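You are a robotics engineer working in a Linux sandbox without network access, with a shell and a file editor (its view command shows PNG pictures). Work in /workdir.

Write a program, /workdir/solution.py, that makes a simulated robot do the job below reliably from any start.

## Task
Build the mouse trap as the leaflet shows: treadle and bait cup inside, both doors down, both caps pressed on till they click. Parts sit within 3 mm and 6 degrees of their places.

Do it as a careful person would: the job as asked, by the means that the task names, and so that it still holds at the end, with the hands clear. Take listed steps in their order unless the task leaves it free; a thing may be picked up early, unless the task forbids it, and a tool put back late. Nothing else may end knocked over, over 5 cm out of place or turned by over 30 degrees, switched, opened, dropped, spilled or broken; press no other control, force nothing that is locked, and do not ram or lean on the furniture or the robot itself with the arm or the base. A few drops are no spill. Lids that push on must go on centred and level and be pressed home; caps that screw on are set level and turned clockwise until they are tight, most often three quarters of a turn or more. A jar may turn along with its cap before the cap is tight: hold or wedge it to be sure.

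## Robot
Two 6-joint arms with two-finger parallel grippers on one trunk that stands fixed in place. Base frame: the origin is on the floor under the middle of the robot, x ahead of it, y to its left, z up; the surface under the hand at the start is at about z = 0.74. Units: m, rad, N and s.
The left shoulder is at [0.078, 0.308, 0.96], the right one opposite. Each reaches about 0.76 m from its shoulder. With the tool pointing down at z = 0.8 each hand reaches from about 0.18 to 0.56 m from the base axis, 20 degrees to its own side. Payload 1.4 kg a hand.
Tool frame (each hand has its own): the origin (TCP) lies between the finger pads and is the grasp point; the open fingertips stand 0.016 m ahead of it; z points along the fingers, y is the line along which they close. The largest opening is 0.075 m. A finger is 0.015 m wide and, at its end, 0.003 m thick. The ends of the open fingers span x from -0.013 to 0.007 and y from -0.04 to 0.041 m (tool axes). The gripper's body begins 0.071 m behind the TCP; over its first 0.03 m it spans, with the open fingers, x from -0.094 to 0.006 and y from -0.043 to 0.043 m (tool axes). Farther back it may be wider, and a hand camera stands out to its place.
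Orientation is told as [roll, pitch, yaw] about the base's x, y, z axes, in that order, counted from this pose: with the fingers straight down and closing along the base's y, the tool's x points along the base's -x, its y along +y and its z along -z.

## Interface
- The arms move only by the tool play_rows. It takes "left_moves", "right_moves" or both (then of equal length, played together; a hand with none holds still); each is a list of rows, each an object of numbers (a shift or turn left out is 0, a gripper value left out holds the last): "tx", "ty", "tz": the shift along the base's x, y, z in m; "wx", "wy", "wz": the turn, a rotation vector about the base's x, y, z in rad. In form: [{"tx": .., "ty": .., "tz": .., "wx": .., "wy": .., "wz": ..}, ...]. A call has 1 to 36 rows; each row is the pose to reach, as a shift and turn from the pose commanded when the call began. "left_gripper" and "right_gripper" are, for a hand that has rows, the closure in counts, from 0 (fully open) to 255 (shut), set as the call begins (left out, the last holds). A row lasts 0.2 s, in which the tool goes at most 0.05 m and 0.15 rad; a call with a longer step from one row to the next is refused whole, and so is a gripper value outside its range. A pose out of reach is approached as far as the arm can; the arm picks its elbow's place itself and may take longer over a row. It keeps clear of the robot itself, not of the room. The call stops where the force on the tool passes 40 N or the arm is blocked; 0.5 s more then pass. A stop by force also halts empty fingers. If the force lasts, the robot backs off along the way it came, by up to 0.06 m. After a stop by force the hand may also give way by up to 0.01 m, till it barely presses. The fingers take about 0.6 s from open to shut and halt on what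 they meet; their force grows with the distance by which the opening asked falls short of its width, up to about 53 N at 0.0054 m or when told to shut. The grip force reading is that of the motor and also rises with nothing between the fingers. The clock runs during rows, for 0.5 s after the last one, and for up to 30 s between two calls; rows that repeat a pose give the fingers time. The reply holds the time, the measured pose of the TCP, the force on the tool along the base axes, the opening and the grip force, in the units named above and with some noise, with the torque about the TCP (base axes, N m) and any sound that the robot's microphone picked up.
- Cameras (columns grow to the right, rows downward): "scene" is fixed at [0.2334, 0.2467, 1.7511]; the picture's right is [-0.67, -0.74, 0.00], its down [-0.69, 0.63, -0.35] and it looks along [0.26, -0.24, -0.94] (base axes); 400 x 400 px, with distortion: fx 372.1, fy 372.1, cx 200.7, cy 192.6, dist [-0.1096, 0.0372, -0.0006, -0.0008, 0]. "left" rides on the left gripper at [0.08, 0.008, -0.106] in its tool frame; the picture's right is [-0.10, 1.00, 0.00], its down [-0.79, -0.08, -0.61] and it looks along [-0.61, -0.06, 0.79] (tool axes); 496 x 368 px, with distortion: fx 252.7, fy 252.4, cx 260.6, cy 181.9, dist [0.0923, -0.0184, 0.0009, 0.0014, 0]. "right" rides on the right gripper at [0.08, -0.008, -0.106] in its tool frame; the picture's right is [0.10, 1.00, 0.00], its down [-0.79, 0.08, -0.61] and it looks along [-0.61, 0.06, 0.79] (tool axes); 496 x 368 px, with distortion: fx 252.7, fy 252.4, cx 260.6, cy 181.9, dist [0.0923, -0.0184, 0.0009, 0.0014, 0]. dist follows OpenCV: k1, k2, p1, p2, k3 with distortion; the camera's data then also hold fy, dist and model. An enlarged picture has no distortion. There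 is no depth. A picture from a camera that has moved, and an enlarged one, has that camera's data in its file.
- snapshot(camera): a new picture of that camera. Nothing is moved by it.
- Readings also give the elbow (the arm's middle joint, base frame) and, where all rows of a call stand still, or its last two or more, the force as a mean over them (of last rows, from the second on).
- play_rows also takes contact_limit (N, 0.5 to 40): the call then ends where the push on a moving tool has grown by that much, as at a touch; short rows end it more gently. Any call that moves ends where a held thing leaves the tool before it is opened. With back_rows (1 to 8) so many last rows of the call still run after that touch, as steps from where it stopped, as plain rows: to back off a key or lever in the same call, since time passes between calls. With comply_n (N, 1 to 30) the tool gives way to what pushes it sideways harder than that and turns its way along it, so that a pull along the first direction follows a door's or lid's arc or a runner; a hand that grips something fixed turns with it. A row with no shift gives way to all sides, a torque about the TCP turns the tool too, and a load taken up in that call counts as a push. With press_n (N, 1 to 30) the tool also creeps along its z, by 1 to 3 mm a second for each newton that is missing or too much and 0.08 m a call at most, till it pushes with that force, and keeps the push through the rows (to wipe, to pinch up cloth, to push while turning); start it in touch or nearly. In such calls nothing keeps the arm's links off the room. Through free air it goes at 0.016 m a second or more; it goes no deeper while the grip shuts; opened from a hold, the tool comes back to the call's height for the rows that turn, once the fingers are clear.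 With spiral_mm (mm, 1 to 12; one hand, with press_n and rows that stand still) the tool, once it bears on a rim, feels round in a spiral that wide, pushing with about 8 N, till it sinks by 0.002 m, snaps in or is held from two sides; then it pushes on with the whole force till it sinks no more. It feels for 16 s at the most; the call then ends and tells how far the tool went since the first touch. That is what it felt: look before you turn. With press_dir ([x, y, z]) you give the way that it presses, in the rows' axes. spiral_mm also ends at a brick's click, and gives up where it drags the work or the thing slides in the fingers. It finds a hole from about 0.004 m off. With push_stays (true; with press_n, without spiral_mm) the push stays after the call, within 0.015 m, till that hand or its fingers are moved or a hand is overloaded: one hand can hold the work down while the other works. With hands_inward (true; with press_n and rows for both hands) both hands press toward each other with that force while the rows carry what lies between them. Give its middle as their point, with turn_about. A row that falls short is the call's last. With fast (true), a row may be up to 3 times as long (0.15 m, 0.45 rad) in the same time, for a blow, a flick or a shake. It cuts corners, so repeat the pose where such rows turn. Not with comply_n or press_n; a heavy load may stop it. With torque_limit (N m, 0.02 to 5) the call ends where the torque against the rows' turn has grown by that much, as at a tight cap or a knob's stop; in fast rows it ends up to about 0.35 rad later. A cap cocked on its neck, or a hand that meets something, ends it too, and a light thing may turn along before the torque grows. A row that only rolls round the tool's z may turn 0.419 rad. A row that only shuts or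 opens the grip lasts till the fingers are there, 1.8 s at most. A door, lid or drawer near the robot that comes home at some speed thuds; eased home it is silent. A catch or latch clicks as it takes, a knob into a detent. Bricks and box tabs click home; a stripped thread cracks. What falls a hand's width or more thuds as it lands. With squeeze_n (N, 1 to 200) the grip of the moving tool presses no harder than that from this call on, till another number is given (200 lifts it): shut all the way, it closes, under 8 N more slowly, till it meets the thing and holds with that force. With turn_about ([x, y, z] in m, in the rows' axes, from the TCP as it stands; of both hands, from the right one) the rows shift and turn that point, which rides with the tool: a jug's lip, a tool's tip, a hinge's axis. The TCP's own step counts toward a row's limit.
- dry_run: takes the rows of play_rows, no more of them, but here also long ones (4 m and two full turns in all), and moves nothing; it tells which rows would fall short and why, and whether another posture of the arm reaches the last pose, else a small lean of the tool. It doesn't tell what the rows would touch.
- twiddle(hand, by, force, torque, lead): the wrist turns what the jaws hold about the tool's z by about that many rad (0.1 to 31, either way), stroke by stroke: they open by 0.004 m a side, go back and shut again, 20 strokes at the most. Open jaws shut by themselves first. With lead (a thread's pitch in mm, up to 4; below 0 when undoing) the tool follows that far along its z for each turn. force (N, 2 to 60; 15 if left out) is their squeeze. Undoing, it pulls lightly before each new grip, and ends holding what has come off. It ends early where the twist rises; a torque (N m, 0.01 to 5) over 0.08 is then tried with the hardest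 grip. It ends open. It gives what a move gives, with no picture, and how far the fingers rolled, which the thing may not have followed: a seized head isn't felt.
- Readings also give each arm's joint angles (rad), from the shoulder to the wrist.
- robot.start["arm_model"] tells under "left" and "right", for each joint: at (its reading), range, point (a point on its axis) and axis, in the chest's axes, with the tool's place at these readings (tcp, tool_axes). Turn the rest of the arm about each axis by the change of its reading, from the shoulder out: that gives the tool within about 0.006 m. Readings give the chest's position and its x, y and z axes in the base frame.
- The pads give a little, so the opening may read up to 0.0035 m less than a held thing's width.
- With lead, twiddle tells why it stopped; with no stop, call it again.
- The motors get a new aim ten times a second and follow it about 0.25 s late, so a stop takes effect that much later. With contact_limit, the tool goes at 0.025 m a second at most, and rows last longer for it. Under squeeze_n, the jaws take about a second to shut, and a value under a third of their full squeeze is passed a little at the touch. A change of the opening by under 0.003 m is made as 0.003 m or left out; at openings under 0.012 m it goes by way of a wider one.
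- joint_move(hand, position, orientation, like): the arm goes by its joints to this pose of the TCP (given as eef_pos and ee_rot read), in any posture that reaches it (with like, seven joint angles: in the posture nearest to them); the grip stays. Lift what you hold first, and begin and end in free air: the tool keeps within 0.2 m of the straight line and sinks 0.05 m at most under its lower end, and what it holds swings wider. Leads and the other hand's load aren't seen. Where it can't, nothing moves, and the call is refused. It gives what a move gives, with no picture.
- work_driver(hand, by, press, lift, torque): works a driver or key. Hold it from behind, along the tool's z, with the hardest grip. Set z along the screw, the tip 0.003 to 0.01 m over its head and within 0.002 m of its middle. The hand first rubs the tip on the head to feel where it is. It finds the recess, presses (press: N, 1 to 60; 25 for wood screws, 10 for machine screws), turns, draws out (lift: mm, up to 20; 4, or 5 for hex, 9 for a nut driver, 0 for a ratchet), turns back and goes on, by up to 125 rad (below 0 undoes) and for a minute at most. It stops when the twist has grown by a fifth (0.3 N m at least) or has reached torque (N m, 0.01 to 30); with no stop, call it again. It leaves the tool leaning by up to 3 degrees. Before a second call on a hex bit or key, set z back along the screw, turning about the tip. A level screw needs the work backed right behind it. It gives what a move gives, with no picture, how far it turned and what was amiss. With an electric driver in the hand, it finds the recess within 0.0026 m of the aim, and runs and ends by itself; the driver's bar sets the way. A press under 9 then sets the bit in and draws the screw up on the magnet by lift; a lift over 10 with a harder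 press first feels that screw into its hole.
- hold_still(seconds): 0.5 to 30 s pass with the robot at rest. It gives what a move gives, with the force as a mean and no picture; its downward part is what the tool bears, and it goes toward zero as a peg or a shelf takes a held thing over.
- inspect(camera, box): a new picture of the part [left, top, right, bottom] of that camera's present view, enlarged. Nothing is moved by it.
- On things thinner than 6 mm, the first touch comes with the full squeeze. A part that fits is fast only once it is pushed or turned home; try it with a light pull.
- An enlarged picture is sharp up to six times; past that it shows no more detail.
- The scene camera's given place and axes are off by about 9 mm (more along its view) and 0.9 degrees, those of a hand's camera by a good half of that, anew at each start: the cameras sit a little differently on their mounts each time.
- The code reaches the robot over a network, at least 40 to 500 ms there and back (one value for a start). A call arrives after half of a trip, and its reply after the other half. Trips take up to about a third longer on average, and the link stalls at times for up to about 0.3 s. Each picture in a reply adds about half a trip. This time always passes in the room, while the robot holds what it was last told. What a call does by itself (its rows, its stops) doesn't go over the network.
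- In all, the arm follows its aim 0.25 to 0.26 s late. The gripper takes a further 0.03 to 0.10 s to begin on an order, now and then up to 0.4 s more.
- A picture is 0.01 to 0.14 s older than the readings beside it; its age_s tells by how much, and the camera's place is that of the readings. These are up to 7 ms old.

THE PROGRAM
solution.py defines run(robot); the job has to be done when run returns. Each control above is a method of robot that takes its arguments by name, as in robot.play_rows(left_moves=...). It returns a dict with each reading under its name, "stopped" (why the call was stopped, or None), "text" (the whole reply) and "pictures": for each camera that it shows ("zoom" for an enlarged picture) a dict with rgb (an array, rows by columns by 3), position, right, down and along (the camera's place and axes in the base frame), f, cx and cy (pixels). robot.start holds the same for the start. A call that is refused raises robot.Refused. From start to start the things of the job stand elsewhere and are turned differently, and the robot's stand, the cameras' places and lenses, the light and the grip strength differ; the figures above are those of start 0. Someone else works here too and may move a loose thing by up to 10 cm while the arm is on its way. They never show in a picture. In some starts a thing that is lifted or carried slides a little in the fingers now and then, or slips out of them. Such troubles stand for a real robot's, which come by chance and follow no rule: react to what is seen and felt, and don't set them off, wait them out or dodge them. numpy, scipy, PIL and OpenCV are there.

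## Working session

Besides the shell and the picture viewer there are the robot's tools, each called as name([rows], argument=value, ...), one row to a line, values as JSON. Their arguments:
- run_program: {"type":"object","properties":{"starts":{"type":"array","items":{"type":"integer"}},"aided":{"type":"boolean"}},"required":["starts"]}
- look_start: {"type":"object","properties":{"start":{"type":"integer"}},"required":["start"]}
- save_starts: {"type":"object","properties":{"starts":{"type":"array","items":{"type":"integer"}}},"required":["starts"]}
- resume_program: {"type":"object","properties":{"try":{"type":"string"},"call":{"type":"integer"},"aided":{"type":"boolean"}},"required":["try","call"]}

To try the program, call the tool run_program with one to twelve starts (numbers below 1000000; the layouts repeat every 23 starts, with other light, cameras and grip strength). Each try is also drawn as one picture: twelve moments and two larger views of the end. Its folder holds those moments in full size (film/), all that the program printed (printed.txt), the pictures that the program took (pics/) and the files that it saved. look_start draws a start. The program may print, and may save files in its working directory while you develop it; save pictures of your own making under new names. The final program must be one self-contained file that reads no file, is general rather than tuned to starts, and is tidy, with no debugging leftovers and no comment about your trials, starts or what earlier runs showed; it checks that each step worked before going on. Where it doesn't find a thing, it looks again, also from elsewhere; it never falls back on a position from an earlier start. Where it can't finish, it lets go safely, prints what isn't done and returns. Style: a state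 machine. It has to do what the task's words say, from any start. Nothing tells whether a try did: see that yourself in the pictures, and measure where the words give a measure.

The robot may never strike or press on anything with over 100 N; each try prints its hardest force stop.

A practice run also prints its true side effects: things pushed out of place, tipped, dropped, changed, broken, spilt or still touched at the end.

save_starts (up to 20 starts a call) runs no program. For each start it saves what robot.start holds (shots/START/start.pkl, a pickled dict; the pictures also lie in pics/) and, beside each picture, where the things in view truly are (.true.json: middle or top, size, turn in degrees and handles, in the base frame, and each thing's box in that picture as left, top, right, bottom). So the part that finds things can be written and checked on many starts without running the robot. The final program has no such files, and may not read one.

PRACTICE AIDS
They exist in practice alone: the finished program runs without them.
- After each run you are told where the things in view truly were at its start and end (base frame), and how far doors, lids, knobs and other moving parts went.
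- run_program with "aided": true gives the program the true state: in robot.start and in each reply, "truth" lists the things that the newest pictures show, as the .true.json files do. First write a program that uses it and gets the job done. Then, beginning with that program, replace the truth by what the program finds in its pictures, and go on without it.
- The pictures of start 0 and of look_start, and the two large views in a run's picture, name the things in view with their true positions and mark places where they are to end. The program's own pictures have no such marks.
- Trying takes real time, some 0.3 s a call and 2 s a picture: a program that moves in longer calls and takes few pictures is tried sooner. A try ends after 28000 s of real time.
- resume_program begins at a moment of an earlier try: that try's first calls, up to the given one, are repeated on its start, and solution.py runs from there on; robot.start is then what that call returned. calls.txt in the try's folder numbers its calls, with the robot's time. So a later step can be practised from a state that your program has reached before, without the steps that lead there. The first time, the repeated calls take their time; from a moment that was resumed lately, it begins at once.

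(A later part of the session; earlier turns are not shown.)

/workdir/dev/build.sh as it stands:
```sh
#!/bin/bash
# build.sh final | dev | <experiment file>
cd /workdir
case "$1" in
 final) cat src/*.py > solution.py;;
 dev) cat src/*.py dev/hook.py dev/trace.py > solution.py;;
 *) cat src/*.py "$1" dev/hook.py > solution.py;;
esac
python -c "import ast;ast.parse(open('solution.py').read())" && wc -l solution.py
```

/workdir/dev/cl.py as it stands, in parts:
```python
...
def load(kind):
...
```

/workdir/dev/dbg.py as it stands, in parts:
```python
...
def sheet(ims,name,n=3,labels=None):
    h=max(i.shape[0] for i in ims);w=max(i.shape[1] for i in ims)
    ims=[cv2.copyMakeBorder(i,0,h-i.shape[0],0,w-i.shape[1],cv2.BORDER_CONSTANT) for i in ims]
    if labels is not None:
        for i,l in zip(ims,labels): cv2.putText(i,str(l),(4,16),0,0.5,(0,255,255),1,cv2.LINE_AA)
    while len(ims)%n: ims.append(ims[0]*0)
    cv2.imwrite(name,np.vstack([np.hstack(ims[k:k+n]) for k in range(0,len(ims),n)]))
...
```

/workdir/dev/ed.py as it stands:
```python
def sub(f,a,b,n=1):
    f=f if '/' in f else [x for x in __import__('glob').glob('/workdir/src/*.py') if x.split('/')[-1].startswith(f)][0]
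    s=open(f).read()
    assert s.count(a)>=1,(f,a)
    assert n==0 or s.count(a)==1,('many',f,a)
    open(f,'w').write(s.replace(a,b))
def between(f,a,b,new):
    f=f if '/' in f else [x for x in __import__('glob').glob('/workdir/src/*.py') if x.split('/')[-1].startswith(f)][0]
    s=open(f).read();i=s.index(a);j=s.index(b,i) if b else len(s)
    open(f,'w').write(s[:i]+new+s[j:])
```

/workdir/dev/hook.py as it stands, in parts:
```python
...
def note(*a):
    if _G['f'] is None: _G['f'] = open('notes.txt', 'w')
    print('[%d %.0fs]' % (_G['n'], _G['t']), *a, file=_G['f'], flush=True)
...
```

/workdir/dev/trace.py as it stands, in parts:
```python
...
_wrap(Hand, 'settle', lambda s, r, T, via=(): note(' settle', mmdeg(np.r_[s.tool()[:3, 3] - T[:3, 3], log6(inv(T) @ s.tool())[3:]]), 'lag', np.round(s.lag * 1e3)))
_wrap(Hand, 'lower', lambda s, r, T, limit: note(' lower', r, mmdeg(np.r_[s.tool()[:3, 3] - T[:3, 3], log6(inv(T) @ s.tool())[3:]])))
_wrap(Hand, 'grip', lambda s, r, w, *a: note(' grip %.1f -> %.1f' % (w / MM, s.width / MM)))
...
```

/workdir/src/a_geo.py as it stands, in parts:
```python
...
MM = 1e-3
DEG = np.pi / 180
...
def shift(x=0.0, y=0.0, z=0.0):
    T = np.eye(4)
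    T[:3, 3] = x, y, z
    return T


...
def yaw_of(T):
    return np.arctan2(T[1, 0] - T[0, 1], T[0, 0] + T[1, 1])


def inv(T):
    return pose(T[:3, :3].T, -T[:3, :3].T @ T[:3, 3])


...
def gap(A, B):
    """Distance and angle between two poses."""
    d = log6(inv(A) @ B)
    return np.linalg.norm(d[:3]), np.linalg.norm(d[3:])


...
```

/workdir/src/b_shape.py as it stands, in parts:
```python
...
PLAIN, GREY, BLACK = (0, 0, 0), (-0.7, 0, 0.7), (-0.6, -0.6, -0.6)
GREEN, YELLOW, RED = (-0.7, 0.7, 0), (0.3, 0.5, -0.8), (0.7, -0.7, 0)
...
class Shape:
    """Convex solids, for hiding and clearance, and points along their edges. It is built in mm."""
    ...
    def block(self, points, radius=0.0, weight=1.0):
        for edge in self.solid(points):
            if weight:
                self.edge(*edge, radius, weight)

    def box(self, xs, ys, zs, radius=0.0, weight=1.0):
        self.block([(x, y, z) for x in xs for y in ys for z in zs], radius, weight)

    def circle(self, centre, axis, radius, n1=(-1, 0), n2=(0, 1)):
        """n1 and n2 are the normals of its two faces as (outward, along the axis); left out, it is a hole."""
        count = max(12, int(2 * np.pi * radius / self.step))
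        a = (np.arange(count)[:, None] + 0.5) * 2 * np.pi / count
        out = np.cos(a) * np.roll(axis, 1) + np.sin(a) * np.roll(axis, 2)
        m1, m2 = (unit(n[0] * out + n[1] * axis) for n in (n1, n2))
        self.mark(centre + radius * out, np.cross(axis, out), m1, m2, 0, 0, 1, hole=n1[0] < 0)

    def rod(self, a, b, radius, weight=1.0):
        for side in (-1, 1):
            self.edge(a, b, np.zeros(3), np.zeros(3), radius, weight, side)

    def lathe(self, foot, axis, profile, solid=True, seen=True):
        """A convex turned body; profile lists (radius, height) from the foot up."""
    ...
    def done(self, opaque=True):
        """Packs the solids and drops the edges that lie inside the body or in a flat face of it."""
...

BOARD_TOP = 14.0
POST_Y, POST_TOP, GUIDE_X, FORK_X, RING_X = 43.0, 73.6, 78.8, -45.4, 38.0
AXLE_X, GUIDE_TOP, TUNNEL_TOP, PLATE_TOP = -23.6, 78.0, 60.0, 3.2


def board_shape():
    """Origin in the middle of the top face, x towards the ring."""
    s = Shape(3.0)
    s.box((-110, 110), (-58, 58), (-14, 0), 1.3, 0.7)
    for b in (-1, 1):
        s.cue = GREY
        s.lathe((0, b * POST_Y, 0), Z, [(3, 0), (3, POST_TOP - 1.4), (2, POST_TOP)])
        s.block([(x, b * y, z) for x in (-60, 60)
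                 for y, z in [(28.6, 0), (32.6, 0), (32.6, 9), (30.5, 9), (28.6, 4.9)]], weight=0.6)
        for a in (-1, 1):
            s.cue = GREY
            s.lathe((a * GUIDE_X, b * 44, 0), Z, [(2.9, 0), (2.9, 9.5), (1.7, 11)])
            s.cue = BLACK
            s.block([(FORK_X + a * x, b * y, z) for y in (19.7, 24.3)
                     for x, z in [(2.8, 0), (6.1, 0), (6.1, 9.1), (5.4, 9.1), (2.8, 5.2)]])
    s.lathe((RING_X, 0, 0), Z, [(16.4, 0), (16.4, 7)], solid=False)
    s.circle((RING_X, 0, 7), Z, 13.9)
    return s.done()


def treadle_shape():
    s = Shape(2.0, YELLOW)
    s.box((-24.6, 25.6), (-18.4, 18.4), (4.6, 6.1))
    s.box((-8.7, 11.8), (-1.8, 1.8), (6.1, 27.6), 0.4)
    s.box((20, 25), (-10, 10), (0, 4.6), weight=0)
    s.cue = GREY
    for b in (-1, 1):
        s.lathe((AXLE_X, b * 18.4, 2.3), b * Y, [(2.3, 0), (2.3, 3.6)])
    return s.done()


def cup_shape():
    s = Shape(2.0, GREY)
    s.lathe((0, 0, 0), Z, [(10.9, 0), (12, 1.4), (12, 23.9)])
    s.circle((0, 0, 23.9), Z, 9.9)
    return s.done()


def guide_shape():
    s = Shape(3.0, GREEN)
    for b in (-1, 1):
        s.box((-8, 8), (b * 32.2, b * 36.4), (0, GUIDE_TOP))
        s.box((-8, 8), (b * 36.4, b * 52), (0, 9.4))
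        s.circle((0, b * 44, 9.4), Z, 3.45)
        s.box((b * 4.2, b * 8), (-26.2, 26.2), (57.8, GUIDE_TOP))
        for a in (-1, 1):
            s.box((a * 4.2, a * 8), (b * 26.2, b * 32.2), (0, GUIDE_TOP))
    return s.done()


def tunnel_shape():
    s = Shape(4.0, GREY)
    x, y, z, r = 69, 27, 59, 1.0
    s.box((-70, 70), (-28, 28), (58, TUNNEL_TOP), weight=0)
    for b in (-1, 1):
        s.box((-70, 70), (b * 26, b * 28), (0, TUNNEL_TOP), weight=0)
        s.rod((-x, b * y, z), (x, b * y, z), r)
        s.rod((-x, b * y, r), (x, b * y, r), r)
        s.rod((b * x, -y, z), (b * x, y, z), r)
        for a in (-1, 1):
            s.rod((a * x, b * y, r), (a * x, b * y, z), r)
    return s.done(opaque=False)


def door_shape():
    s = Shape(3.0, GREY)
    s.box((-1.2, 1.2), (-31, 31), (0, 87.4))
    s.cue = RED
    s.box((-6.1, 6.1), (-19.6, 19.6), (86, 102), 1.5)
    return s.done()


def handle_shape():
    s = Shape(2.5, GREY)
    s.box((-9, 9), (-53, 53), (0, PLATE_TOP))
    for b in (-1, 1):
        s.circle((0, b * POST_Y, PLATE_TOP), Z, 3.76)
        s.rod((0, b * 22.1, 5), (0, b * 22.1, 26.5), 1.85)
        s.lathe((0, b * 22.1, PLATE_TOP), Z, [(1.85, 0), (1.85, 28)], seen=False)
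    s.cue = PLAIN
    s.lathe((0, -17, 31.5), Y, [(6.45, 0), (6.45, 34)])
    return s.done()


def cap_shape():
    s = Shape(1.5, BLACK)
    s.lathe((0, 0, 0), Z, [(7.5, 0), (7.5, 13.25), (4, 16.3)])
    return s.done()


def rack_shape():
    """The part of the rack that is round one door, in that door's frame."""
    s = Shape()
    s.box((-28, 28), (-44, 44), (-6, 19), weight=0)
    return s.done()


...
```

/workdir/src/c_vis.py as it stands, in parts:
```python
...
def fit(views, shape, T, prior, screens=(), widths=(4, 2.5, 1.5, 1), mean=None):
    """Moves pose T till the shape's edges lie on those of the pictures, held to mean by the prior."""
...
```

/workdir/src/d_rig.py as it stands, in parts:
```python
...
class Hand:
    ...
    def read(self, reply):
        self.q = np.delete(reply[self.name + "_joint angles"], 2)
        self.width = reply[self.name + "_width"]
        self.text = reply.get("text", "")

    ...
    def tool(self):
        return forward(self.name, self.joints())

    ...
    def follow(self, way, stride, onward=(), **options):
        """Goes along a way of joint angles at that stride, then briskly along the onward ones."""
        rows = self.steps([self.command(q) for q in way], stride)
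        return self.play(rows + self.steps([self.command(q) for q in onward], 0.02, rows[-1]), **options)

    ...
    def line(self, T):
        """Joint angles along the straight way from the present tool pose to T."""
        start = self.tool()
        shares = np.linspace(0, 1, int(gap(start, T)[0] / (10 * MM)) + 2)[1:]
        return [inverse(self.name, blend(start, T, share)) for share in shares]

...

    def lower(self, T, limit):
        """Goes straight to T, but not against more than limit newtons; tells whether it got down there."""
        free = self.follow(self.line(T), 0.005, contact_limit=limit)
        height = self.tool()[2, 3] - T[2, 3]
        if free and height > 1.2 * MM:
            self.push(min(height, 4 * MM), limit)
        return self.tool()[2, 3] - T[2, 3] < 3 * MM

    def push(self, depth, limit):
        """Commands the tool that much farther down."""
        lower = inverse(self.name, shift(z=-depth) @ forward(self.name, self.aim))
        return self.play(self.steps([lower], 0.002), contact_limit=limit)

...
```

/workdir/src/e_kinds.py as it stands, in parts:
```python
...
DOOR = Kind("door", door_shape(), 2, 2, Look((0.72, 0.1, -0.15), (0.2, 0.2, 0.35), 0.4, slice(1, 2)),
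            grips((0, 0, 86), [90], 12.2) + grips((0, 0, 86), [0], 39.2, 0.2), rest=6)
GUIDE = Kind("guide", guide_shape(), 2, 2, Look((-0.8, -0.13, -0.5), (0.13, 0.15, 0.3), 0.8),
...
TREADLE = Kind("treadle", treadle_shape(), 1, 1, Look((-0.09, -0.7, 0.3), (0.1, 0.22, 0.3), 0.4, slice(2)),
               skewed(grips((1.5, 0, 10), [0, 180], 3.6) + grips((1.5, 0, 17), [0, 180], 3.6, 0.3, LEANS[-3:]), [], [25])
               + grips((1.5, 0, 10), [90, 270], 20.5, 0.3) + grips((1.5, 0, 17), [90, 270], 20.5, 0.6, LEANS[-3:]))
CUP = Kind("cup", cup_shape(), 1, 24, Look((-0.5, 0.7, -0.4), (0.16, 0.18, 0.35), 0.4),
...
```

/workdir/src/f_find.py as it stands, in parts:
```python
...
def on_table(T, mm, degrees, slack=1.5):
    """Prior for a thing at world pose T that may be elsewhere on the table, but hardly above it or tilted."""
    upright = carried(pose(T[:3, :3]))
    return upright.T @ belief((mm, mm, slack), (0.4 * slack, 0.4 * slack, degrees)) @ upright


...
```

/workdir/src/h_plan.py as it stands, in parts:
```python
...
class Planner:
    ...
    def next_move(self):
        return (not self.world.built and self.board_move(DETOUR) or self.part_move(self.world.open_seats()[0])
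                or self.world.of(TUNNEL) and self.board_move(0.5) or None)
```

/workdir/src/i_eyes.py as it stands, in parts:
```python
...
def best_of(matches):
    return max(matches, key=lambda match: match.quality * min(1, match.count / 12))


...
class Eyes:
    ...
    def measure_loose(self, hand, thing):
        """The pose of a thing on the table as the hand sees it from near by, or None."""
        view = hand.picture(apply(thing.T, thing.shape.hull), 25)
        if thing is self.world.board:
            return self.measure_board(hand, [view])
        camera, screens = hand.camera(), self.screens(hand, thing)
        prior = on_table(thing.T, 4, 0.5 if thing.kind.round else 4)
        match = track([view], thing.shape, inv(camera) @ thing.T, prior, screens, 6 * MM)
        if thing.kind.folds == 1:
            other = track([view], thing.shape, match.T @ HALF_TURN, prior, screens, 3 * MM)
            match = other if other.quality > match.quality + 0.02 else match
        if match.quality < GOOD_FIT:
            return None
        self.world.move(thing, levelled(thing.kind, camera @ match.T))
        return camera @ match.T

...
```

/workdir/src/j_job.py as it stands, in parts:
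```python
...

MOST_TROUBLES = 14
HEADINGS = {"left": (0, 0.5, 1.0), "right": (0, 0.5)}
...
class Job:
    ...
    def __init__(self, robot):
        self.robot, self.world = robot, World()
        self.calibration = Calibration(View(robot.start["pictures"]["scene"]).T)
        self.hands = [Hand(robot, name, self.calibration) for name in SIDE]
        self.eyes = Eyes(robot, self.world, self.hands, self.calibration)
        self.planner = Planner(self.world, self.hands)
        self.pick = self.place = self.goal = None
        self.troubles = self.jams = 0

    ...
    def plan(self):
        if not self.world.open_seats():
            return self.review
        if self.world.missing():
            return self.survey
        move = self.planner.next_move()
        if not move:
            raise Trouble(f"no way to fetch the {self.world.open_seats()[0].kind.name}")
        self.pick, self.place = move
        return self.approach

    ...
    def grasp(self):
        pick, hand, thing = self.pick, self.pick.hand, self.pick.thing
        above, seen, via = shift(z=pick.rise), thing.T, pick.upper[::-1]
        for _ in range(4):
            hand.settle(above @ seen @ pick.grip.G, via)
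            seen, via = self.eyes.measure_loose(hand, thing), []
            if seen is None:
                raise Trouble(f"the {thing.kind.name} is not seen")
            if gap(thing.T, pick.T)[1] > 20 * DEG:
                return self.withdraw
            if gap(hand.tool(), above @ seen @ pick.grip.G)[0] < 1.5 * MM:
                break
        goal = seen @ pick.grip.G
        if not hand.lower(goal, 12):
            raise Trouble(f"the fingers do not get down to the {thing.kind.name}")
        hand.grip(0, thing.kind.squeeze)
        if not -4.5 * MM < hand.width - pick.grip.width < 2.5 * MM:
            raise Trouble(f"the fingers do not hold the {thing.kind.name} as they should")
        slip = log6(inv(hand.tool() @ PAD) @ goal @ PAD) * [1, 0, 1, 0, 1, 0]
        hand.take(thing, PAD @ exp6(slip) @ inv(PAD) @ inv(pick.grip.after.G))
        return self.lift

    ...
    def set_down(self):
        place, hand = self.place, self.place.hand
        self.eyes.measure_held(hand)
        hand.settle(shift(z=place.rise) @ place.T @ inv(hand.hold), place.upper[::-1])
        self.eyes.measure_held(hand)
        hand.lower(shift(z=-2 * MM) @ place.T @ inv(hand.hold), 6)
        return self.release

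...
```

```bash
cd /workdir && ls runs | tail -30; ls runs/012_start23 | head -30; python - <<'E'
import json
d=json.load(open('shots/0/pics/000_scene.true.json')) if __import__('os').path.exists('shots/0/pics/000_scene.true.json') else None
print(json.dumps(d)[:2500])
E
cat dev/lib.py dev/dbg.py dev/t7.py dev/wl.py
```

```text
009_start24
009_start25
009_start26
009_start27
009_start28
009_start29
009_start30
009_start31
009_start32
009_start33
009_start34
010_start35
010_start36
010_start37
010_start38
010_start39
010_start40
010_start41
010_start42
010_start43
010_start44
010_start45
011_start23
011_start33
012_start23
012_start33
013_start23
013_start28
013_start33
013_start37
calls.txt
film
film.png
log.pks
notes.txt
ov
pics
printed.txt
solution.py
{"time_s": 0.0, "things": [{"name": "trap board", "centre": [0.526, 0.098, 0.784], "size": [0.22, 0.116, 0.088], "yaw": -89.0, "tilt": 0, "foot_top_z": [0.74, 0.827], "box": [128, 178, 214, 259]}, {"name": "trap treadle", "centre": [0.38, 0.027, 0.754], "size": [0.052, 0.044, 0.028], "yaw": 2.0, "tilt": 0, "foot_top_z": [0.74, 0.768], "box": [215, 227, 238, 250]}, {"name": "bait cup", "centre": [0.473, -0.074, 0.752], "size": [0.024, 0.024, 0.024], "yaw": -75.0, "tilt": 0, "foot_top_z": [0.74, 0.764], "box": [225, 185, 234, 196]}, {"name": "mesh tunnel", "centre": [0.565, 0.332, 0.77], "size": [0.14, 0.056, 0.06], "yaw": -70.0, "tilt": 0, "foot_top_z": [0.74, 0.8], "box": [68, 231, 120, 292]}, {"name": "carrying handle", "centre": [0.429, -0.288, 0.759], "size": [0.018, 0.106, 0.039], "yaw": -121.0, "tilt": 0, "foot_top_z": [0.74, 0.778], "box": [282, 141, 288, 147]}, {"name": "door guide", "centre": [0.406, 0.372, 0.779], "size": [0.016, 0.104, 0.078], "yaw": -74.0, "tilt": 0, "foot_top_z": [0.74, 0.818], "box": [102,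 305, 141, 333]}, {"name": "drop door", "centre": [0.56, -0.201, 0.797], "size": [0.012, 0.062, 0.102], "yaw": -90.0, "tilt": 1, "foot_top_z": [0.746, 0.848], "box": [232, 122, 250, 148]}, {"name": "door guide", "centre": [0.43, 0.273, 0.779], "size": [0.016, 0.104, 0.078], "yaw": -104.0, "tilt": 0, "foot_top_z": [0.74, 0.818], "box": [133, 267, 157, 305]}, {"name": "drop door", "centre": [0.56, -0.257, 0.797], "size": [0.012, 0.062, 0.102], "yaw": -90.0, "tilt": 1, "foot_top_z": [0.746, 0.848], "box": [245, 111, 264, 137]}, {"name": "push cap", "centre": [0.522, -0.134, 0.748], "size": [0.015, 0.015, 0.016], "yaw": 14.0, "tilt": 0, "foot_top_z": [0.74, 0.756], "box": [229, 164, 235, 170]}, {"name": "push cap", "centre": [0.564, -0.081, 0.748], "size": [0.015, 0.015, 0.016], "yaw": 81.0, "tilt": 0, "foot_top_z": [0.74, 0.756], "box": [206, 166, 211, 172]}]}
import os
os.environ["OMP_NUM_THREADS"]=os.environ["OPENBLAS_NUM_THREADS"]="1"
import glob
for _f in sorted(glob.glob('/workdir/src/*.py'))+['/workdir/dev/dbg.py']: exec(compile(open(_f).read(),_f,'exec'))
import pickle,glob,sys,os,time
np.set_printoptions(precision=4,suppress=True,linewidth=170)
def draw(view,items,scale=1.0,flip=True,gain=1.5):
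    im=cv2.resize(np.clip(view.rgb[:,:,::-1]*float(gain),0,255).astype(np.uint8),None,fx=scale,fy=scale,interpolation=cv2.INTER_CUBIC)
    for k,it in enumerate(items):
        shape,T=it[:2];others=it[2] if len(it)>2 else ()
        i,X,uv,n,rim=outline(view,shape,T,others)
        for p,m in zip((uv+0.5)*scale-0.5,n):
            t=np.array([-m[1],m[0]])*1.0
            cv2.line(im,tuple(np.rint((p-t)*16).astype(int).tolist()),tuple(np.rint((p+t)*16).astype(int).tolist()),[(255,0,255),(255,255,0),(0,0,255),(0,255,255)][k%4],1,cv2.LINE_AA,4)
    return np.ascontiguousarray(im[::-1,::-1]) if flip else im
def sheet(ims,name,n=3,labels=None):
    h=max(i.shape[0] for i in ims);w=max(i.shape[1] for i in ims)
    ims=[cv2.copyMakeBorder(i,0,h-i.shape[0],0,w-i.shape[1],cv2.BORDER_CONSTANT) for i in ims]
    if labels is not None:
        for i,l in zip(ims,labels): cv2.putText(i,str(l),(4,16),0,0.5,(0,255,255),1,cv2.LINE_AA)
    while len(ims)%n: ims.append(ims[0]*0)
    cv2.imwrite(name,np.vstack([np.hstack(ims[k:k+n]) for k in range(0,len(ims),n)]))
def truepose(t):
    n=t['name'].split()[-1]
    return flat(t['centre'][0],t['centre'][1],0.754 if n=='board' else 0.746 if n=='door' else 0.74,np.radians(t['yaw']))
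def records(run):
    f=open(os.path.join(run if run.startswith('/') else '/workdir/runs/'+run,'log.pks'),'rb')
    while True:
        try: name,k,r=pickle.load(f)
        except Exception: return
        if isinstance(r,dict):
            for p in r.get('pictures',{}).values(): p['rgb']=cv2.imdecode(np.frombuffer(p['rgb'],np.uint8),1)
        yield name,k,r
def mmdeg(T):
    d = log6(T) if np.ndim(T) == 2 else T
    return '(%.2f %.2f %.2f | %.2f %.2f %.2f)' % (*(d[:3] / MM), *(d[3:] / DEG))
exec(open('/workdir/dev/wl.py').read())
S=[int(a) for a in sys.argv[1:]] or range(23)
for s in S:
    W,hands,P,cal=world(s);out='';t0=time.time();n=0
    while W.open_seats() and n<25:
        for x in hands: x.q=REST.copy();x.load=None
        n+=1;mv=P.next_move()
        if not mv: out+=' STUCK at '+W.open_seats()[0].kind.name;break
        a,b=mv;th=a.thing;h=a.hand;o=[x for x in hands if x is not h][0]
        rt='';h.width=a.opening
        if W.route(h,a.way[-1],o) is None: rt+='!a'
        h.q=a.way[-1]-cal.error(h.name,a.way[-1]);h.load=th;h.hold=inv(a.grip.after.G);h.width=a.grip.width
        if W.route(h,b.way[-1],o) is None: rt+='!b'
        out+=' %s:%s%.0f%s%s%s'%(th.kind.name[:3],h.name[0].upper(),np.arccos(-a.grip.G[2,2])/DEG,'s'*(a.grip.after is not a.grip),'(%.1f,%.1f)'%(a.cost,b.cost) if max(a.cost,b.cost)>1.2 else '',rt)
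        th.stand=None
        if b.seat: W.build_in(th,b.seat,inv(W.board.T)@b.T)
        else:
            out+='>[%.2f %.2f %.0f]'%(*b.T[:2,3],yaw_of(inv(a.T)@b.T)/DEG)
            if th is W.board: out+='from[%.2f %.2f]'%tuple(a.T[:2,3]);th.T=b.T;P.board_moves+=1
            else: th.T=b.T
    print(s,'%.0fs'%(time.time()-t0),out,flush=True)
exec(open('/workdir/dev/lib.py').read())
K={k.name:k for k in PARTS+(BOARD,LEAFLET)}
class R: pass
def world(s):
    d=pickle.load(open(f'/workdir/dev/sv/{s}.pkl','rb'));r=R();r.start=d['start'];cal=Calibration(np.eye(4));hands=[Hand(r,n,cal) for n in SIDE]
    for h in hands: h.q=REST.copy()
    W=World();f=f'/workdir/dev/sv/{s}.room'
    if not os.path.exists(f):
        w=View(d['whole']);tb=Table();tb.take_in(w,w.T);v=stitched(d['whole'],d['tiles']);si=Sight(v,v.T,tb);L=si.search(LEAFLET);si.cover(LEAFLET.shape,L);B=si.search(BOARD)
        tB=truepose([t for t in d['things'] if 'board' in t['name']][0]);T=inv(v.T)@B
        m=fit([v],BOARD.shape,T,belief(15,1),widths=(4,3,2,1.2,1));cam=tB@inv(m.T);tb=Table();tb.take_in(w,cam)
        pickle.dump((tb.cells,Sight(v,cam,tb).search(LEAFLET)),open(f,'wb'))
    cells,L=pickle.load(open(f,'rb'));W.table.include(cells);W.add(LEAFLET,L)
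    for t in d['things']:
        k=K.get(t['name'].split()[-1])
        if k and k is not LEAFLET:
            th=W.add(k,truepose(t))
            if k is BOARD: W.board=th
    return W,hands,Planner(W,hands),cal
```

View /workdir/start0/pics/000_scene.png

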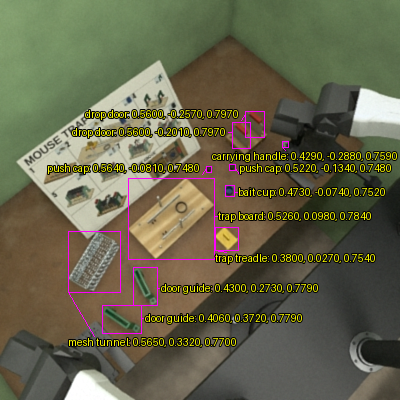

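```bash
cd /workdir && cat > /tmp/e1.py <<'E'
exec(open('/workdir/dev/ed.py').read())
between('b_','BOARD_TOP = 14.0','def cup_shape','''BOARD_TOP = 14.0
POST_Y, POST_TOP, GUIDE_X, FORK_X, RING_X = 43.0, 73.8, 78.8, -45.0, 38.0
AXLE_X, GUIDE_TOP, TUNNEL_TOP, PLATE_TOP = -22.0, 78.0, 60.0, 3.4


def board_shape():
    """Origin in the middle of the top face, x towards the ring."""
    s = Shape(3.0)
    s.box((-110.4, 110.4), (-58.3, 58.3), (-BOARD_TOP, 0), 2.2, 0.7)
    for b in (-1, 1):
        s.cue = GREY
        s.lathe((0, b * POST_Y, 0), Z, [(2.95, 0), (2.95, POST_TOP - 0.8), (2, POST_TOP)])
        s.block([(x, b * y, z) for x in (-60, 60)
                 for y, z in [(28.65, 0), (32.6, 0), (32.6, 9.1), (30.5, 9.1), (28.65, 4.8)]], weight=0.6)
        for a in (-1, 1):
            s.cue = GREY
            s.lathe((a * GUIDE_X, b * 44, 0), Z, [(2.8, 0), (2.8, 10.4), (1.6, 11.2)])
            s.cue = BLACK
            s.block([(FORK_X + a * x, b * y, z) for y in (19.85, 24.3)
                     for x, z in [(2.55, 0), (6.45, 0), (6.45, 9.1), (4.55, 9.1), (2.55, 4.95)]])
    s.lathe((RING_X, 0, 0), Z, [(16.4, 0), (16.4, 7)], solid=False)
    s.circle((RING_X, 0, 7), Z, 13.9)
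    return s.done()


def treadle_shape():
    s = Shape(2.0, YELLOW)
    s.box((-26, 26), (-19, 19), (4, 5.5))
    s.box((-10, 12), (-2, 2), (5.5, 28), 0.6)
    s.box((20, 25), (-10, 10), (0, 4), weight=0)
    s.cue = GREY
    s.lathe((AXLE_X, -22, 2), Y, [(2, 0), (2, 44)])
    return s.done()


''')
sub('b_','[(10.9, 0), (12, 1.4), (12, 23.9)]','[(11, 0), (12, 1.2), (12, 23.8)]')
sub('b_','s.circle((0, 0, 23.9), Z, 9.9)','s.circle((0, 0, 23.8), Z, 9.9)')
sub('b_','(0, 9.4))\n        s.circle((0, b * 44, 9.4), Z, 3.45)','(0, 9.6))\n        s.circle((0, b * 44, 9.6), Z, 3.4)')
sub('b_','s.box((-1.2, 1.2), (-31, 31), (0, 87.4))','s.box((-1.05, 1.05), (-31, 31), (0, 88))')
sub('b_','s.box((-6.1, 6.1), (-19.6, 19.6), (86, 102), 1.5)','s.box((-5.95, 5.95), (-19.7, 19.7), (86.6, 102), 1.3)')
sub('b_','s.lathe((0, -17, 31.5), Y','s.lathe((0, -17, 31.9), Y')
sub('b_','22.1','22',0)
sub('b_','1.85','1.9',0)
sub('b_','[(7.5, 0), (7.5, 13.25), (4, 16.3)]','[(7.5, 0), (7.5, 13), (4, 16)]')
sub('b_','(-6, 19), weight=0','(-6, 25), weight=0')
sub('e_','(1.5, 0, 10), [0, 180], 3.6','(1, 0, 10), [0, 180], 4')
sub('e_','(1.5, 0, 17), [0, 180], 3.6','(1, 0, 17), [0, 180], 4')
sub('e_','(1.5, 0, 10), [90, 270], 20.5','(1, 0, 10), [90, 270], 22')
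sub('e_','(1.5, 0, 17), [90, 270], 20.5','(1, 0, 17), [90, 270], 22')
sub('e_','[90], 12.2','[90], 12')
E
python /tmp/e1.py && cat > /tmp/tu.py <<'E'
exec(open('/workdir/dev/cl.py').read())
D=load('tunnel')
print(len(D),[ (d['run'][-2:],round(d['view'].f)) for d in D])
import pickle
old=pickle.load(open('/tmp/tun.pkl','rb'));print(type(old),len(old),old[0] if isinstance(old,list) else list(old)[:3])
ims=[np.ascontiguousarray(np.clip(d['view'].rgb[::-1,::-1,::-1]*1.3,0,255).astype(np.uint8)) for d in D[::len(D)//4][:4]]
ims=[cv2.resize(i,None,fx=1.4,fy=1.4,interpolation=cv2.INTER_CUBIC) for i in ims]
sheet(ims,'/workdir/dev/o.png',2)
E
python /tmp/tu.py
```

```text
28 [('23', 604), ('23', 543), ('23', 433), ('23', 468), ('23', 423), ('23', 423), ('23', 456), ('28', 633), ('28', 443), ('28', 421), ('28', 467), ('28', 472), ('28', 539), ('28', 466), ('33', 629), ('33', 412), ('33', 407), ('33', 449), ('33', 510), ('33', 659), ('33', 584), ('37', 572), ('37', 551), ('37', 455), ('37', 506), ('37', 402), ('37', 420), ('37', 476)]
<class 'list'> 28 [[ 0.2857 -0.9543 -0.0876  0.0048]
 [ 0.0288 -0.0828  0.9962 -0.0903]
 [-0.9579 -0.2871  0.0038  0.2342]
 [ 0.      0.      0.      1.    ]]
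```

View /workdir/dev/o.png

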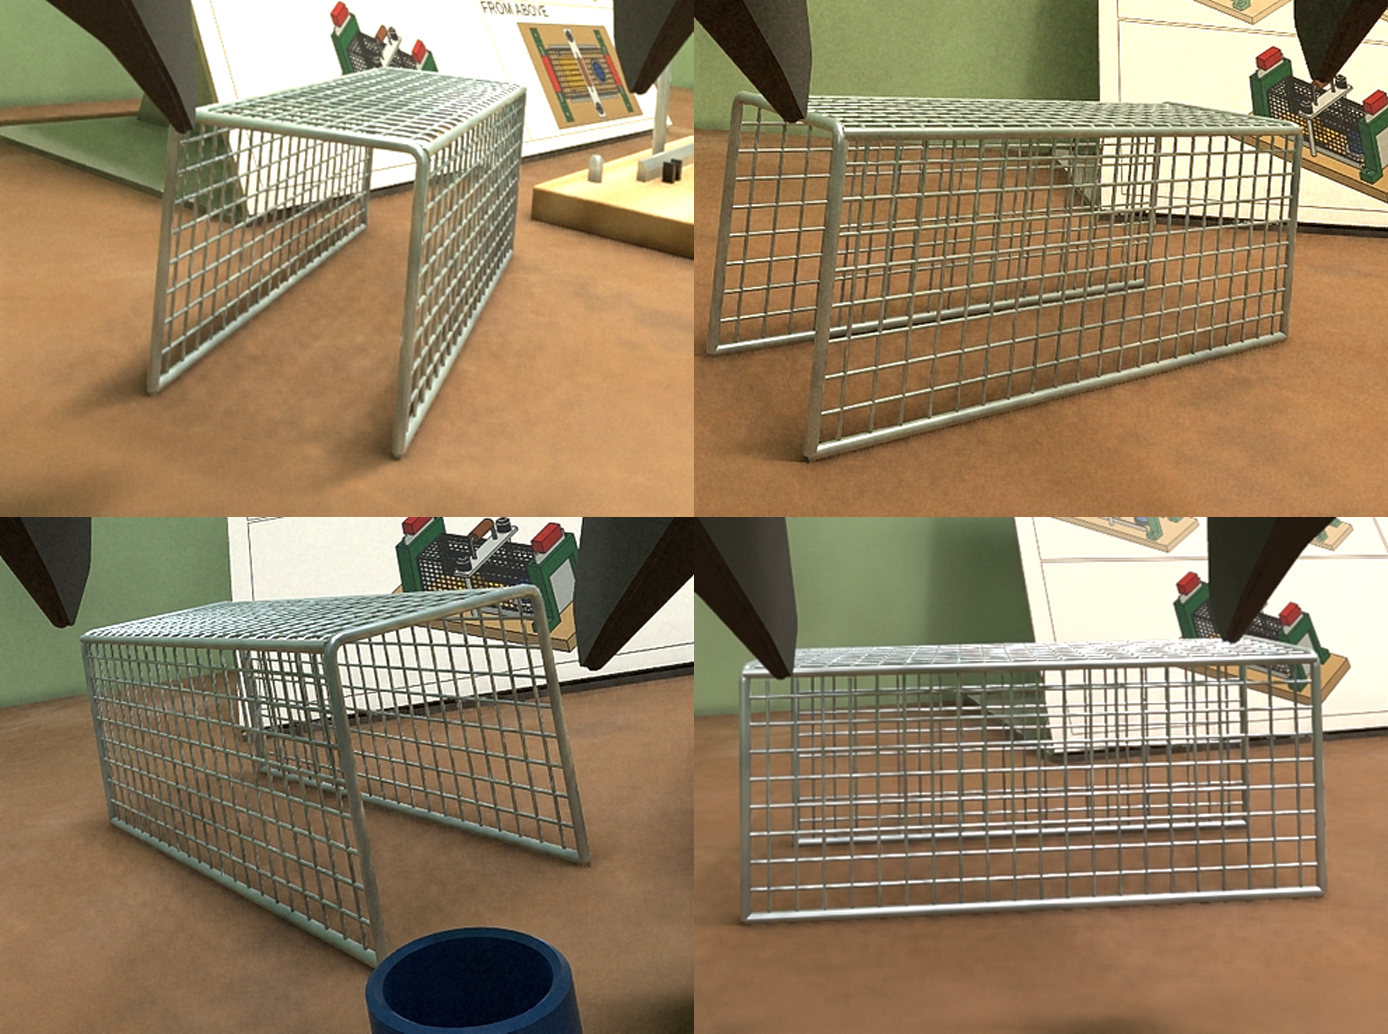

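```bash
cd /workdir && cat > /tmp/tu2.py <<'E'
exec(open('/workdir/dev/cl.py').read())
D=load('tunnel');old=pickle.load(open('/tmp/tun.pkl','rb'))
def make(opaque,hw,x=68.7,y=26.7,z=58.7,r=1.3,rr=1.2,zb=1.2):
    s = Shape(3.0, GREY)
    s.box((-68, 68), (-26, 26), (58.4, 59), weight=0)
    for b in (-1, 1):
        s.box((-68, 68), (b * 26.4, b * 27), (2, 58), weight=0)
        s.rod((-x+2, b * y, z), (x-2, b * y, z), rr,0.5)
        s.rod((-x+2, b * y, zb), (x-2, b * y, zb), rr,0.5)
        s.rod((b * x, -y+2, z), (b * x, y-2, z), r,hw)
        for a in (-1, 1):
            s.rod((a * x, b * y, 2), (a * x, b * y, z-2), r,hw)
    return s.done(opaque=opaque)
for opaque,hw in (False,1.5),(True,1.5):
    sh=make(opaque,hw);out=[]
    for d,T in zip(D,old):
        pr=on_table(d['camera']@T,3,3,2);ms=[]
        for dx in (0,-9,-6,-3,3,6,9):
            for dy in (0,-6,-3,3,6):
                if dx and dy and (abs(dx)+abs(dy))%6: continue
                m=fit(d['views'][:1],sh,T@shift(dx*MM,dy*MM),pr,d['screens'],(5,3.5,2.5,1.5,1));ms.append(m)
        b=best_of(ms);o=[m.quality for m in ms if gap(m.T,b.T)[0]>2*MM]
        W=d['camera']@b.T
        out.append((b.quality,max(o),sum(gap(m.T,b.T)[0]<1*MM for m in ms),gap(b.T,T)[0]/MM,*(W[:3,3]/MM),yaw_of(W)/DEG))
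    print(opaque,hw);print(np.round(out,2))
E
time python /tmp/tu2.py
```

```text
False 1.5
[[  0.59   0.56  13.     0.79 577.38 312.79 739.39 108.14]
 [  0.6    0.56  17.     0.68 578.7  311.58 739.02 107.81]
 [  0.61   0.52  10.     0.05 577.6  313.31 740.84 108.04]
 [  0.62   0.59  11.     0.53 579.79 313.4  736.78 107.96]
 [  0.59   0.54  11.     0.4  577.76 313.88 737.78 108.29]
 [  0.68   0.55  15.     0.25 577.26 311.61 739.13 108.1 ]
 [  0.6    0.55  15.     0.13 577.19 312.16 740.29 107.98]
 [  0.65   0.56  10.     0.15 492.32 333.48 737.55 123.34]
 [  0.6    0.56  16.     1.12 490.91 330.58 737.96 122.59]
 [  0.59   0.53  13.     0.23 490.38 331.53 735.73 122.66]
 [  0.5    0.48   7.     0.78 492.12 331.66 736.98 122.49]
 [  0.66   0.56  12.     0.03 492.25 328.47 739.22 123.09]
 [  0.65   0.64   4.     0.84 497.94 325.11 735.24 122.78]
 [  0.58   0.5    8.     0.17 491.4  331.81 737.94 122.77]
 [  0.6    0.59   9.     3.97 597.44 -69.72 740.64 173.38]
 [  0.65   0.57  15.     0.2  598.17 -72.88 739.4  173.62]
 [  0.59   0.59   8.     0.42 596.44 -68.38 738.48 173.95]
 [  0.64   0.52  13.     0.23 598.77 -69.59 740.02 173.39]
 [  0.68   0.57   9.     0.33 597.18 -70.77 737.6  173.78]
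 [  0.62   0.58   6.     5.12 598.11 -72.54 739.61 173.45]
 [  0.59   0.55  11.     0.21 597.49 -69.88 738.67 173.59]
 [  0.63   0.53  11.     0.33 598.06 439.92 740.02  77.57]
 [  0.62   0.56  14.     0.67 598.   441.21 740.18  77.66]
 [  0.66   0.61  14.     1.37 598.32 439.97 739.76  77.67]
 [  0.63   0.45  13.     0.2  599.06 439.3  740.31  77.33]
 [  0.58   0.51  15.     0.14 598.34 440.41 738.94  77.81]
 [  0.57   0.55   7.     0.45 597.07 439.51 739.25  77.53]
 [  0.58   0.57  13.     3.35 596.82 440.93 739.91  77.36]]
True 1.5
[[  0.68   0.66  13.     0.63 577.35 312.59 739.24 108.1 ]
 [  0.7    0.69   1.     2.45 577.74 310.06 739.19 107.77]
 [  0.7    0.68  11.     0.99 577.64 312.81 739.94 108.14]
 [  0.77   0.74   3.     0.98 580.2  313.17 736.61 107.79]
 [  0.72   0.61  12.     1.06 577.14 313.5  737.5  108.3 ]
 [  0.75   0.57  15.     0.31 577.14 311.61 738.93 108.08]
 [  0.76   0.71   7.     0.84 577.19 312.39 739.61 108.06]
 [  0.74   0.72   4.     4.21 496.26 334.37 737.05 123.62]
 [  0.64   0.64  15.     0.84 491.01 330.89 737.86 122.57]
 [  0.76   0.71  10.     0.39 490.6  331.67 735.89 122.7 ]
 [  0.78   0.62   9.     0.91 491.67 331.45 736.17 122.5 ]
 [  0.83   0.79   5.     0.95 491.6  327.82 739.13 122.51]
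 [  0.76   0.75   1.    12.44 505.   314.14 732.83 122.71]
 [  0.84   0.78   9.     0.49 491.22 331.88 737.31 122.79]
 [  0.67   0.67   2.     0.14 601.36 -70.75 740.05 173.04]
 [  0.81   0.72  10.     1.16 598.53 -71.59 739.28 171.39]
 [  0.75   0.72   8.     0.32 596.45 -68.9  738.83 173.87]
 [  0.87   0.68  14.     0.42 598.86 -69.42 739.6  173.26]
 [  0.77   0.62  11.     0.34 597.03 -70.73 737.27 173.78]
 [  0.73   0.72   2.     3.   605.36 -69.48 738.04 172.02]
 [  0.77   0.74  10.     0.11 597.52 -69.99 738.71 173.52]
 [  0.74   0.73   1.    10.14 607.6  440.54 737.72  78.65]
 [  0.71   0.7   12.     1.57 598.13 440.53 740.79  77.59]
 [  0.76   0.73  12.     1.15 597.03 440.41 739.52  77.59]
 [  0.69   0.51  12.     0.57 599.43 439.41 739.89  77.45]
 [  0.66   0.58  12.     0.35 598.5  440.08 738.8   77.89]
 [  0.71   0.64   9.     0.82 597.14 439.39 738.79  77.45]
 [  0.75   0.66  11.     1.49 598.27 440.73 738.59  77.21]]
real	1m20.294s
user	1m19.857s
sys	0m0.311s
```

```bash
cd /workdir && cat > /tmp/e2.py <<'E'
exec(open('/workdir/dev/ed.py').read())
between('b_','def tunnel_shape','def door_shape','''def tunnel_shape():
    s = Shape(3.0, GREY)
    x, y, z = 68.7, 26.7, 58.7
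    s.box((-70, 70), (-28, 28), (57.5, TUNNEL_TOP), weight=0)
    for b in (-1, 1):
        s.box((-70, 70), (b * 25.5, b * 28), (0, TUNNEL_TOP), weight=0)
        s.rod((2 - x, b * y, z), (x - 2, b * y, z), 1.2, 0.5)
        s.rod((2 - x, b * y, 1.2), (x - 2, b * y, 1.2), 1.2, 0.5)
        s.rod((b * x, 2 - y, z), (b * x, y - 2, z), 1.3, 2)
        for a in (-1, 1):
            s.rod((a * x, b * y, 2), (a * x, b * y, z - 2), 1.3, 1.2)
    return s.done(opaque=False)


''')
between('d_','    def lower(self','    def push(self','''    def lower(self, T, limit):
        """Goes straight to T, but not against more than limit newtons; returns how far above T it ends."""
        for _ in range(2):
            free = self.follow(self.line(T), 0.005, contact_limit=limit)
            height = self.tool()[2, 3] - T[2, 3]
            if free or height < 3.5 * MM:
                break
        if free and height > 1.2 * MM:
            self.push(min(height, 4 * MM), limit)
        return self.tool()[2, 3] - T[2, 3]

''')
sub('j_','if not hand.lower(goal, 12):','if hand.lower(goal, 12) > 3 * MM:')
sub('j_','inv(hand.hold), 6)','inv(hand.hold), 9)')
sub('i_','other.quality > match.quality + 0.02 else','other.quality > match.quality + 0.05 else')
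sub('j_','''        move = self.planner.next_move()
        if not move:''','''        self.plans += 1
        move = self.plans < MOST_PLANS and self.planner.next_move()
        if not move:''')
sub('j_','self.troubles = self.jams = 0','self.troubles = self.jams = self.plans = 0')
sub('j_','MOST_TROUBLES = 14','MOST_TROUBLES, MOST_PLANS = 14, 50')
sub('/workdir/dev/trace.py',"note(' lower', r,","note(' lower %.1f' % (r / MM),")
E
python /tmp/e2.py && dev/build.sh dev
```

```text
2186 solution.py
```

run_program(starts=[23,33], aided=true)

```text
start 23: the program ran to its end; ended at 144 s after 86 calls; force stops 0; side effects: none; picture: runs/014_start23/film.png
truly, at the start (base frame, m): trap board middle [0.526, 0.098, 0.784], turned -89.0 degrees; trap treadle middle [0.38, 0.027, 0.754], turned 2.0 degrees; bait cup middle [0.473, -0.074, 0.752], turned -75.0 degrees; mesh tunnel middle [0.565, 0.332, 0.77], turned -70.0 degrees; carrying handle middle [0.429, -0.288, 0.759], turned -121.0 degrees; door guide middle [0.406, 0.372, 0.779], turned -74.0 degrees; drop door middle [0.56, -0.201, 0.797], turned -90.0 degrees; door guide middle [0.43, 0.273, 0.779], turned -104.0 degrees; drop door middle [0.56, -0.257, 0.797], turned -90.0 degrees; push cap middle [0.522, -0.134, 0.748], turned 14.0 degrees; push cap middle [0.564, -0.081, 0.748], turned 81.0 degrees
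truly, at the end (base frame, m): trap board middle [0.547, 0.051, 0.784], turned -88.0 degrees; trap treadle middle [0.455, 0.538, 0.754], turned 32.0 degrees; bait cup middle [0.473, -0.074, 0.752], turned -75.0 degrees; mesh tunnel middle [0.565, 0.332, 0.77], turned -70.0 degrees; carrying handle middle [0.429, -0.288, 0.759], turned -121.0 degrees; door guide middle [0.406, 0.372, 0.779], turned -74.0 degrees; drop door middle [0.56, -0.201, 0.797], turned -90.0 degrees; door guide middle [0.43, 0.273, 0.779], turned -104.0 degrees; drop door middle [0.56, -0.257, 0.797], turned -90.0 degrees; push cap middle [0.522, -0.134, 0.748], turned 14.0 degrees; push cap middle [0.564, -0.081, 0.748], turned 81.0 degrees; mouse trap leaflet middle [0.731, 0.099, 0.873], turned -91.0 degrees
grasp: the board is not seen
Not built in: treadle, cup, guide, guide, tunnel, door, door, handle, cap, cap
calls 86 cpu 22

start 33: the program ran to its end; ended at 637 s after 533 calls; force stops 0; side effects: mt door2 is still touched; mt door2 does not stay where it was left; picture: runs/014_start33/film.png
truly, at the start (base frame, m): trap board middle [0.422, -0.182, 0.784], turned 20.0 degrees; trap treadle middle [0.295, -0.086, 0.754], turned 25.0 degrees; bait cup middle [0.491, -0.011, 0.752], turned -111.0 degrees; mesh tunnel middle [0.603, -0.071, 0.77], turned -6.0 degrees; carrying handle middle [0.426, -0.362, 0.759], turned 139.0 degrees; door guide middle [0.653, 0.074, 0.779], turned -149.0 degrees; drop door middle [0.254, -0.397, 0.797], turned -135.0 degrees; door guide middle [0.536, 0.071, 0.779], turned -117.0 degrees; drop door middle [0.214, -0.436, 0.797], turned -135.0 degrees; push cap middle [0.175, -0.27, 0.748], turned -105.0 degrees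; push cap middle [0.254, -0.14, 0.748], turned -11.0 degrees; mouse trap leaflet middle [0.632, -0.344, 0.873], turned -135.0 degrees
truly, at the end (base frame, m): trap board middle [0.423, -0.182, 0.784], turned 20.0 degrees; trap treadle middle [0.402, -0.191, 0.768], turned 20.0 degrees; bait cup middle [0.459, -0.17, 0.766], turned -121.0 degrees; mesh tunnel middle [0.424, -0.182, 0.784], turned 20.0 degrees; carrying handle middle [0.426, -0.362, 0.759], turned 139.0 degrees; door guide middle [0.497, -0.155, 0.793], turned -160.0 degrees; drop door middle [0.349, -0.209, 0.805], turned -160.0 degrees; door guide middle [0.349, -0.209, 0.793], turned -160.0 degrees; drop door middle [0.21, -0.435, 0.798], turned -135.0 degrees; push cap middle [0.175, -0.27, 0.748], turned -105.0 degrees; push cap middle [0.254, -0.14, 0.748], turned -11.0 degrees; mouse trap leaflet middle [0.632, -0.344, 0.873], turned -135.0 degrees
grasp: the fingers do not hold the door as they should
Not built in: door, handle, cap, cap
calls 533 cpu 114
```

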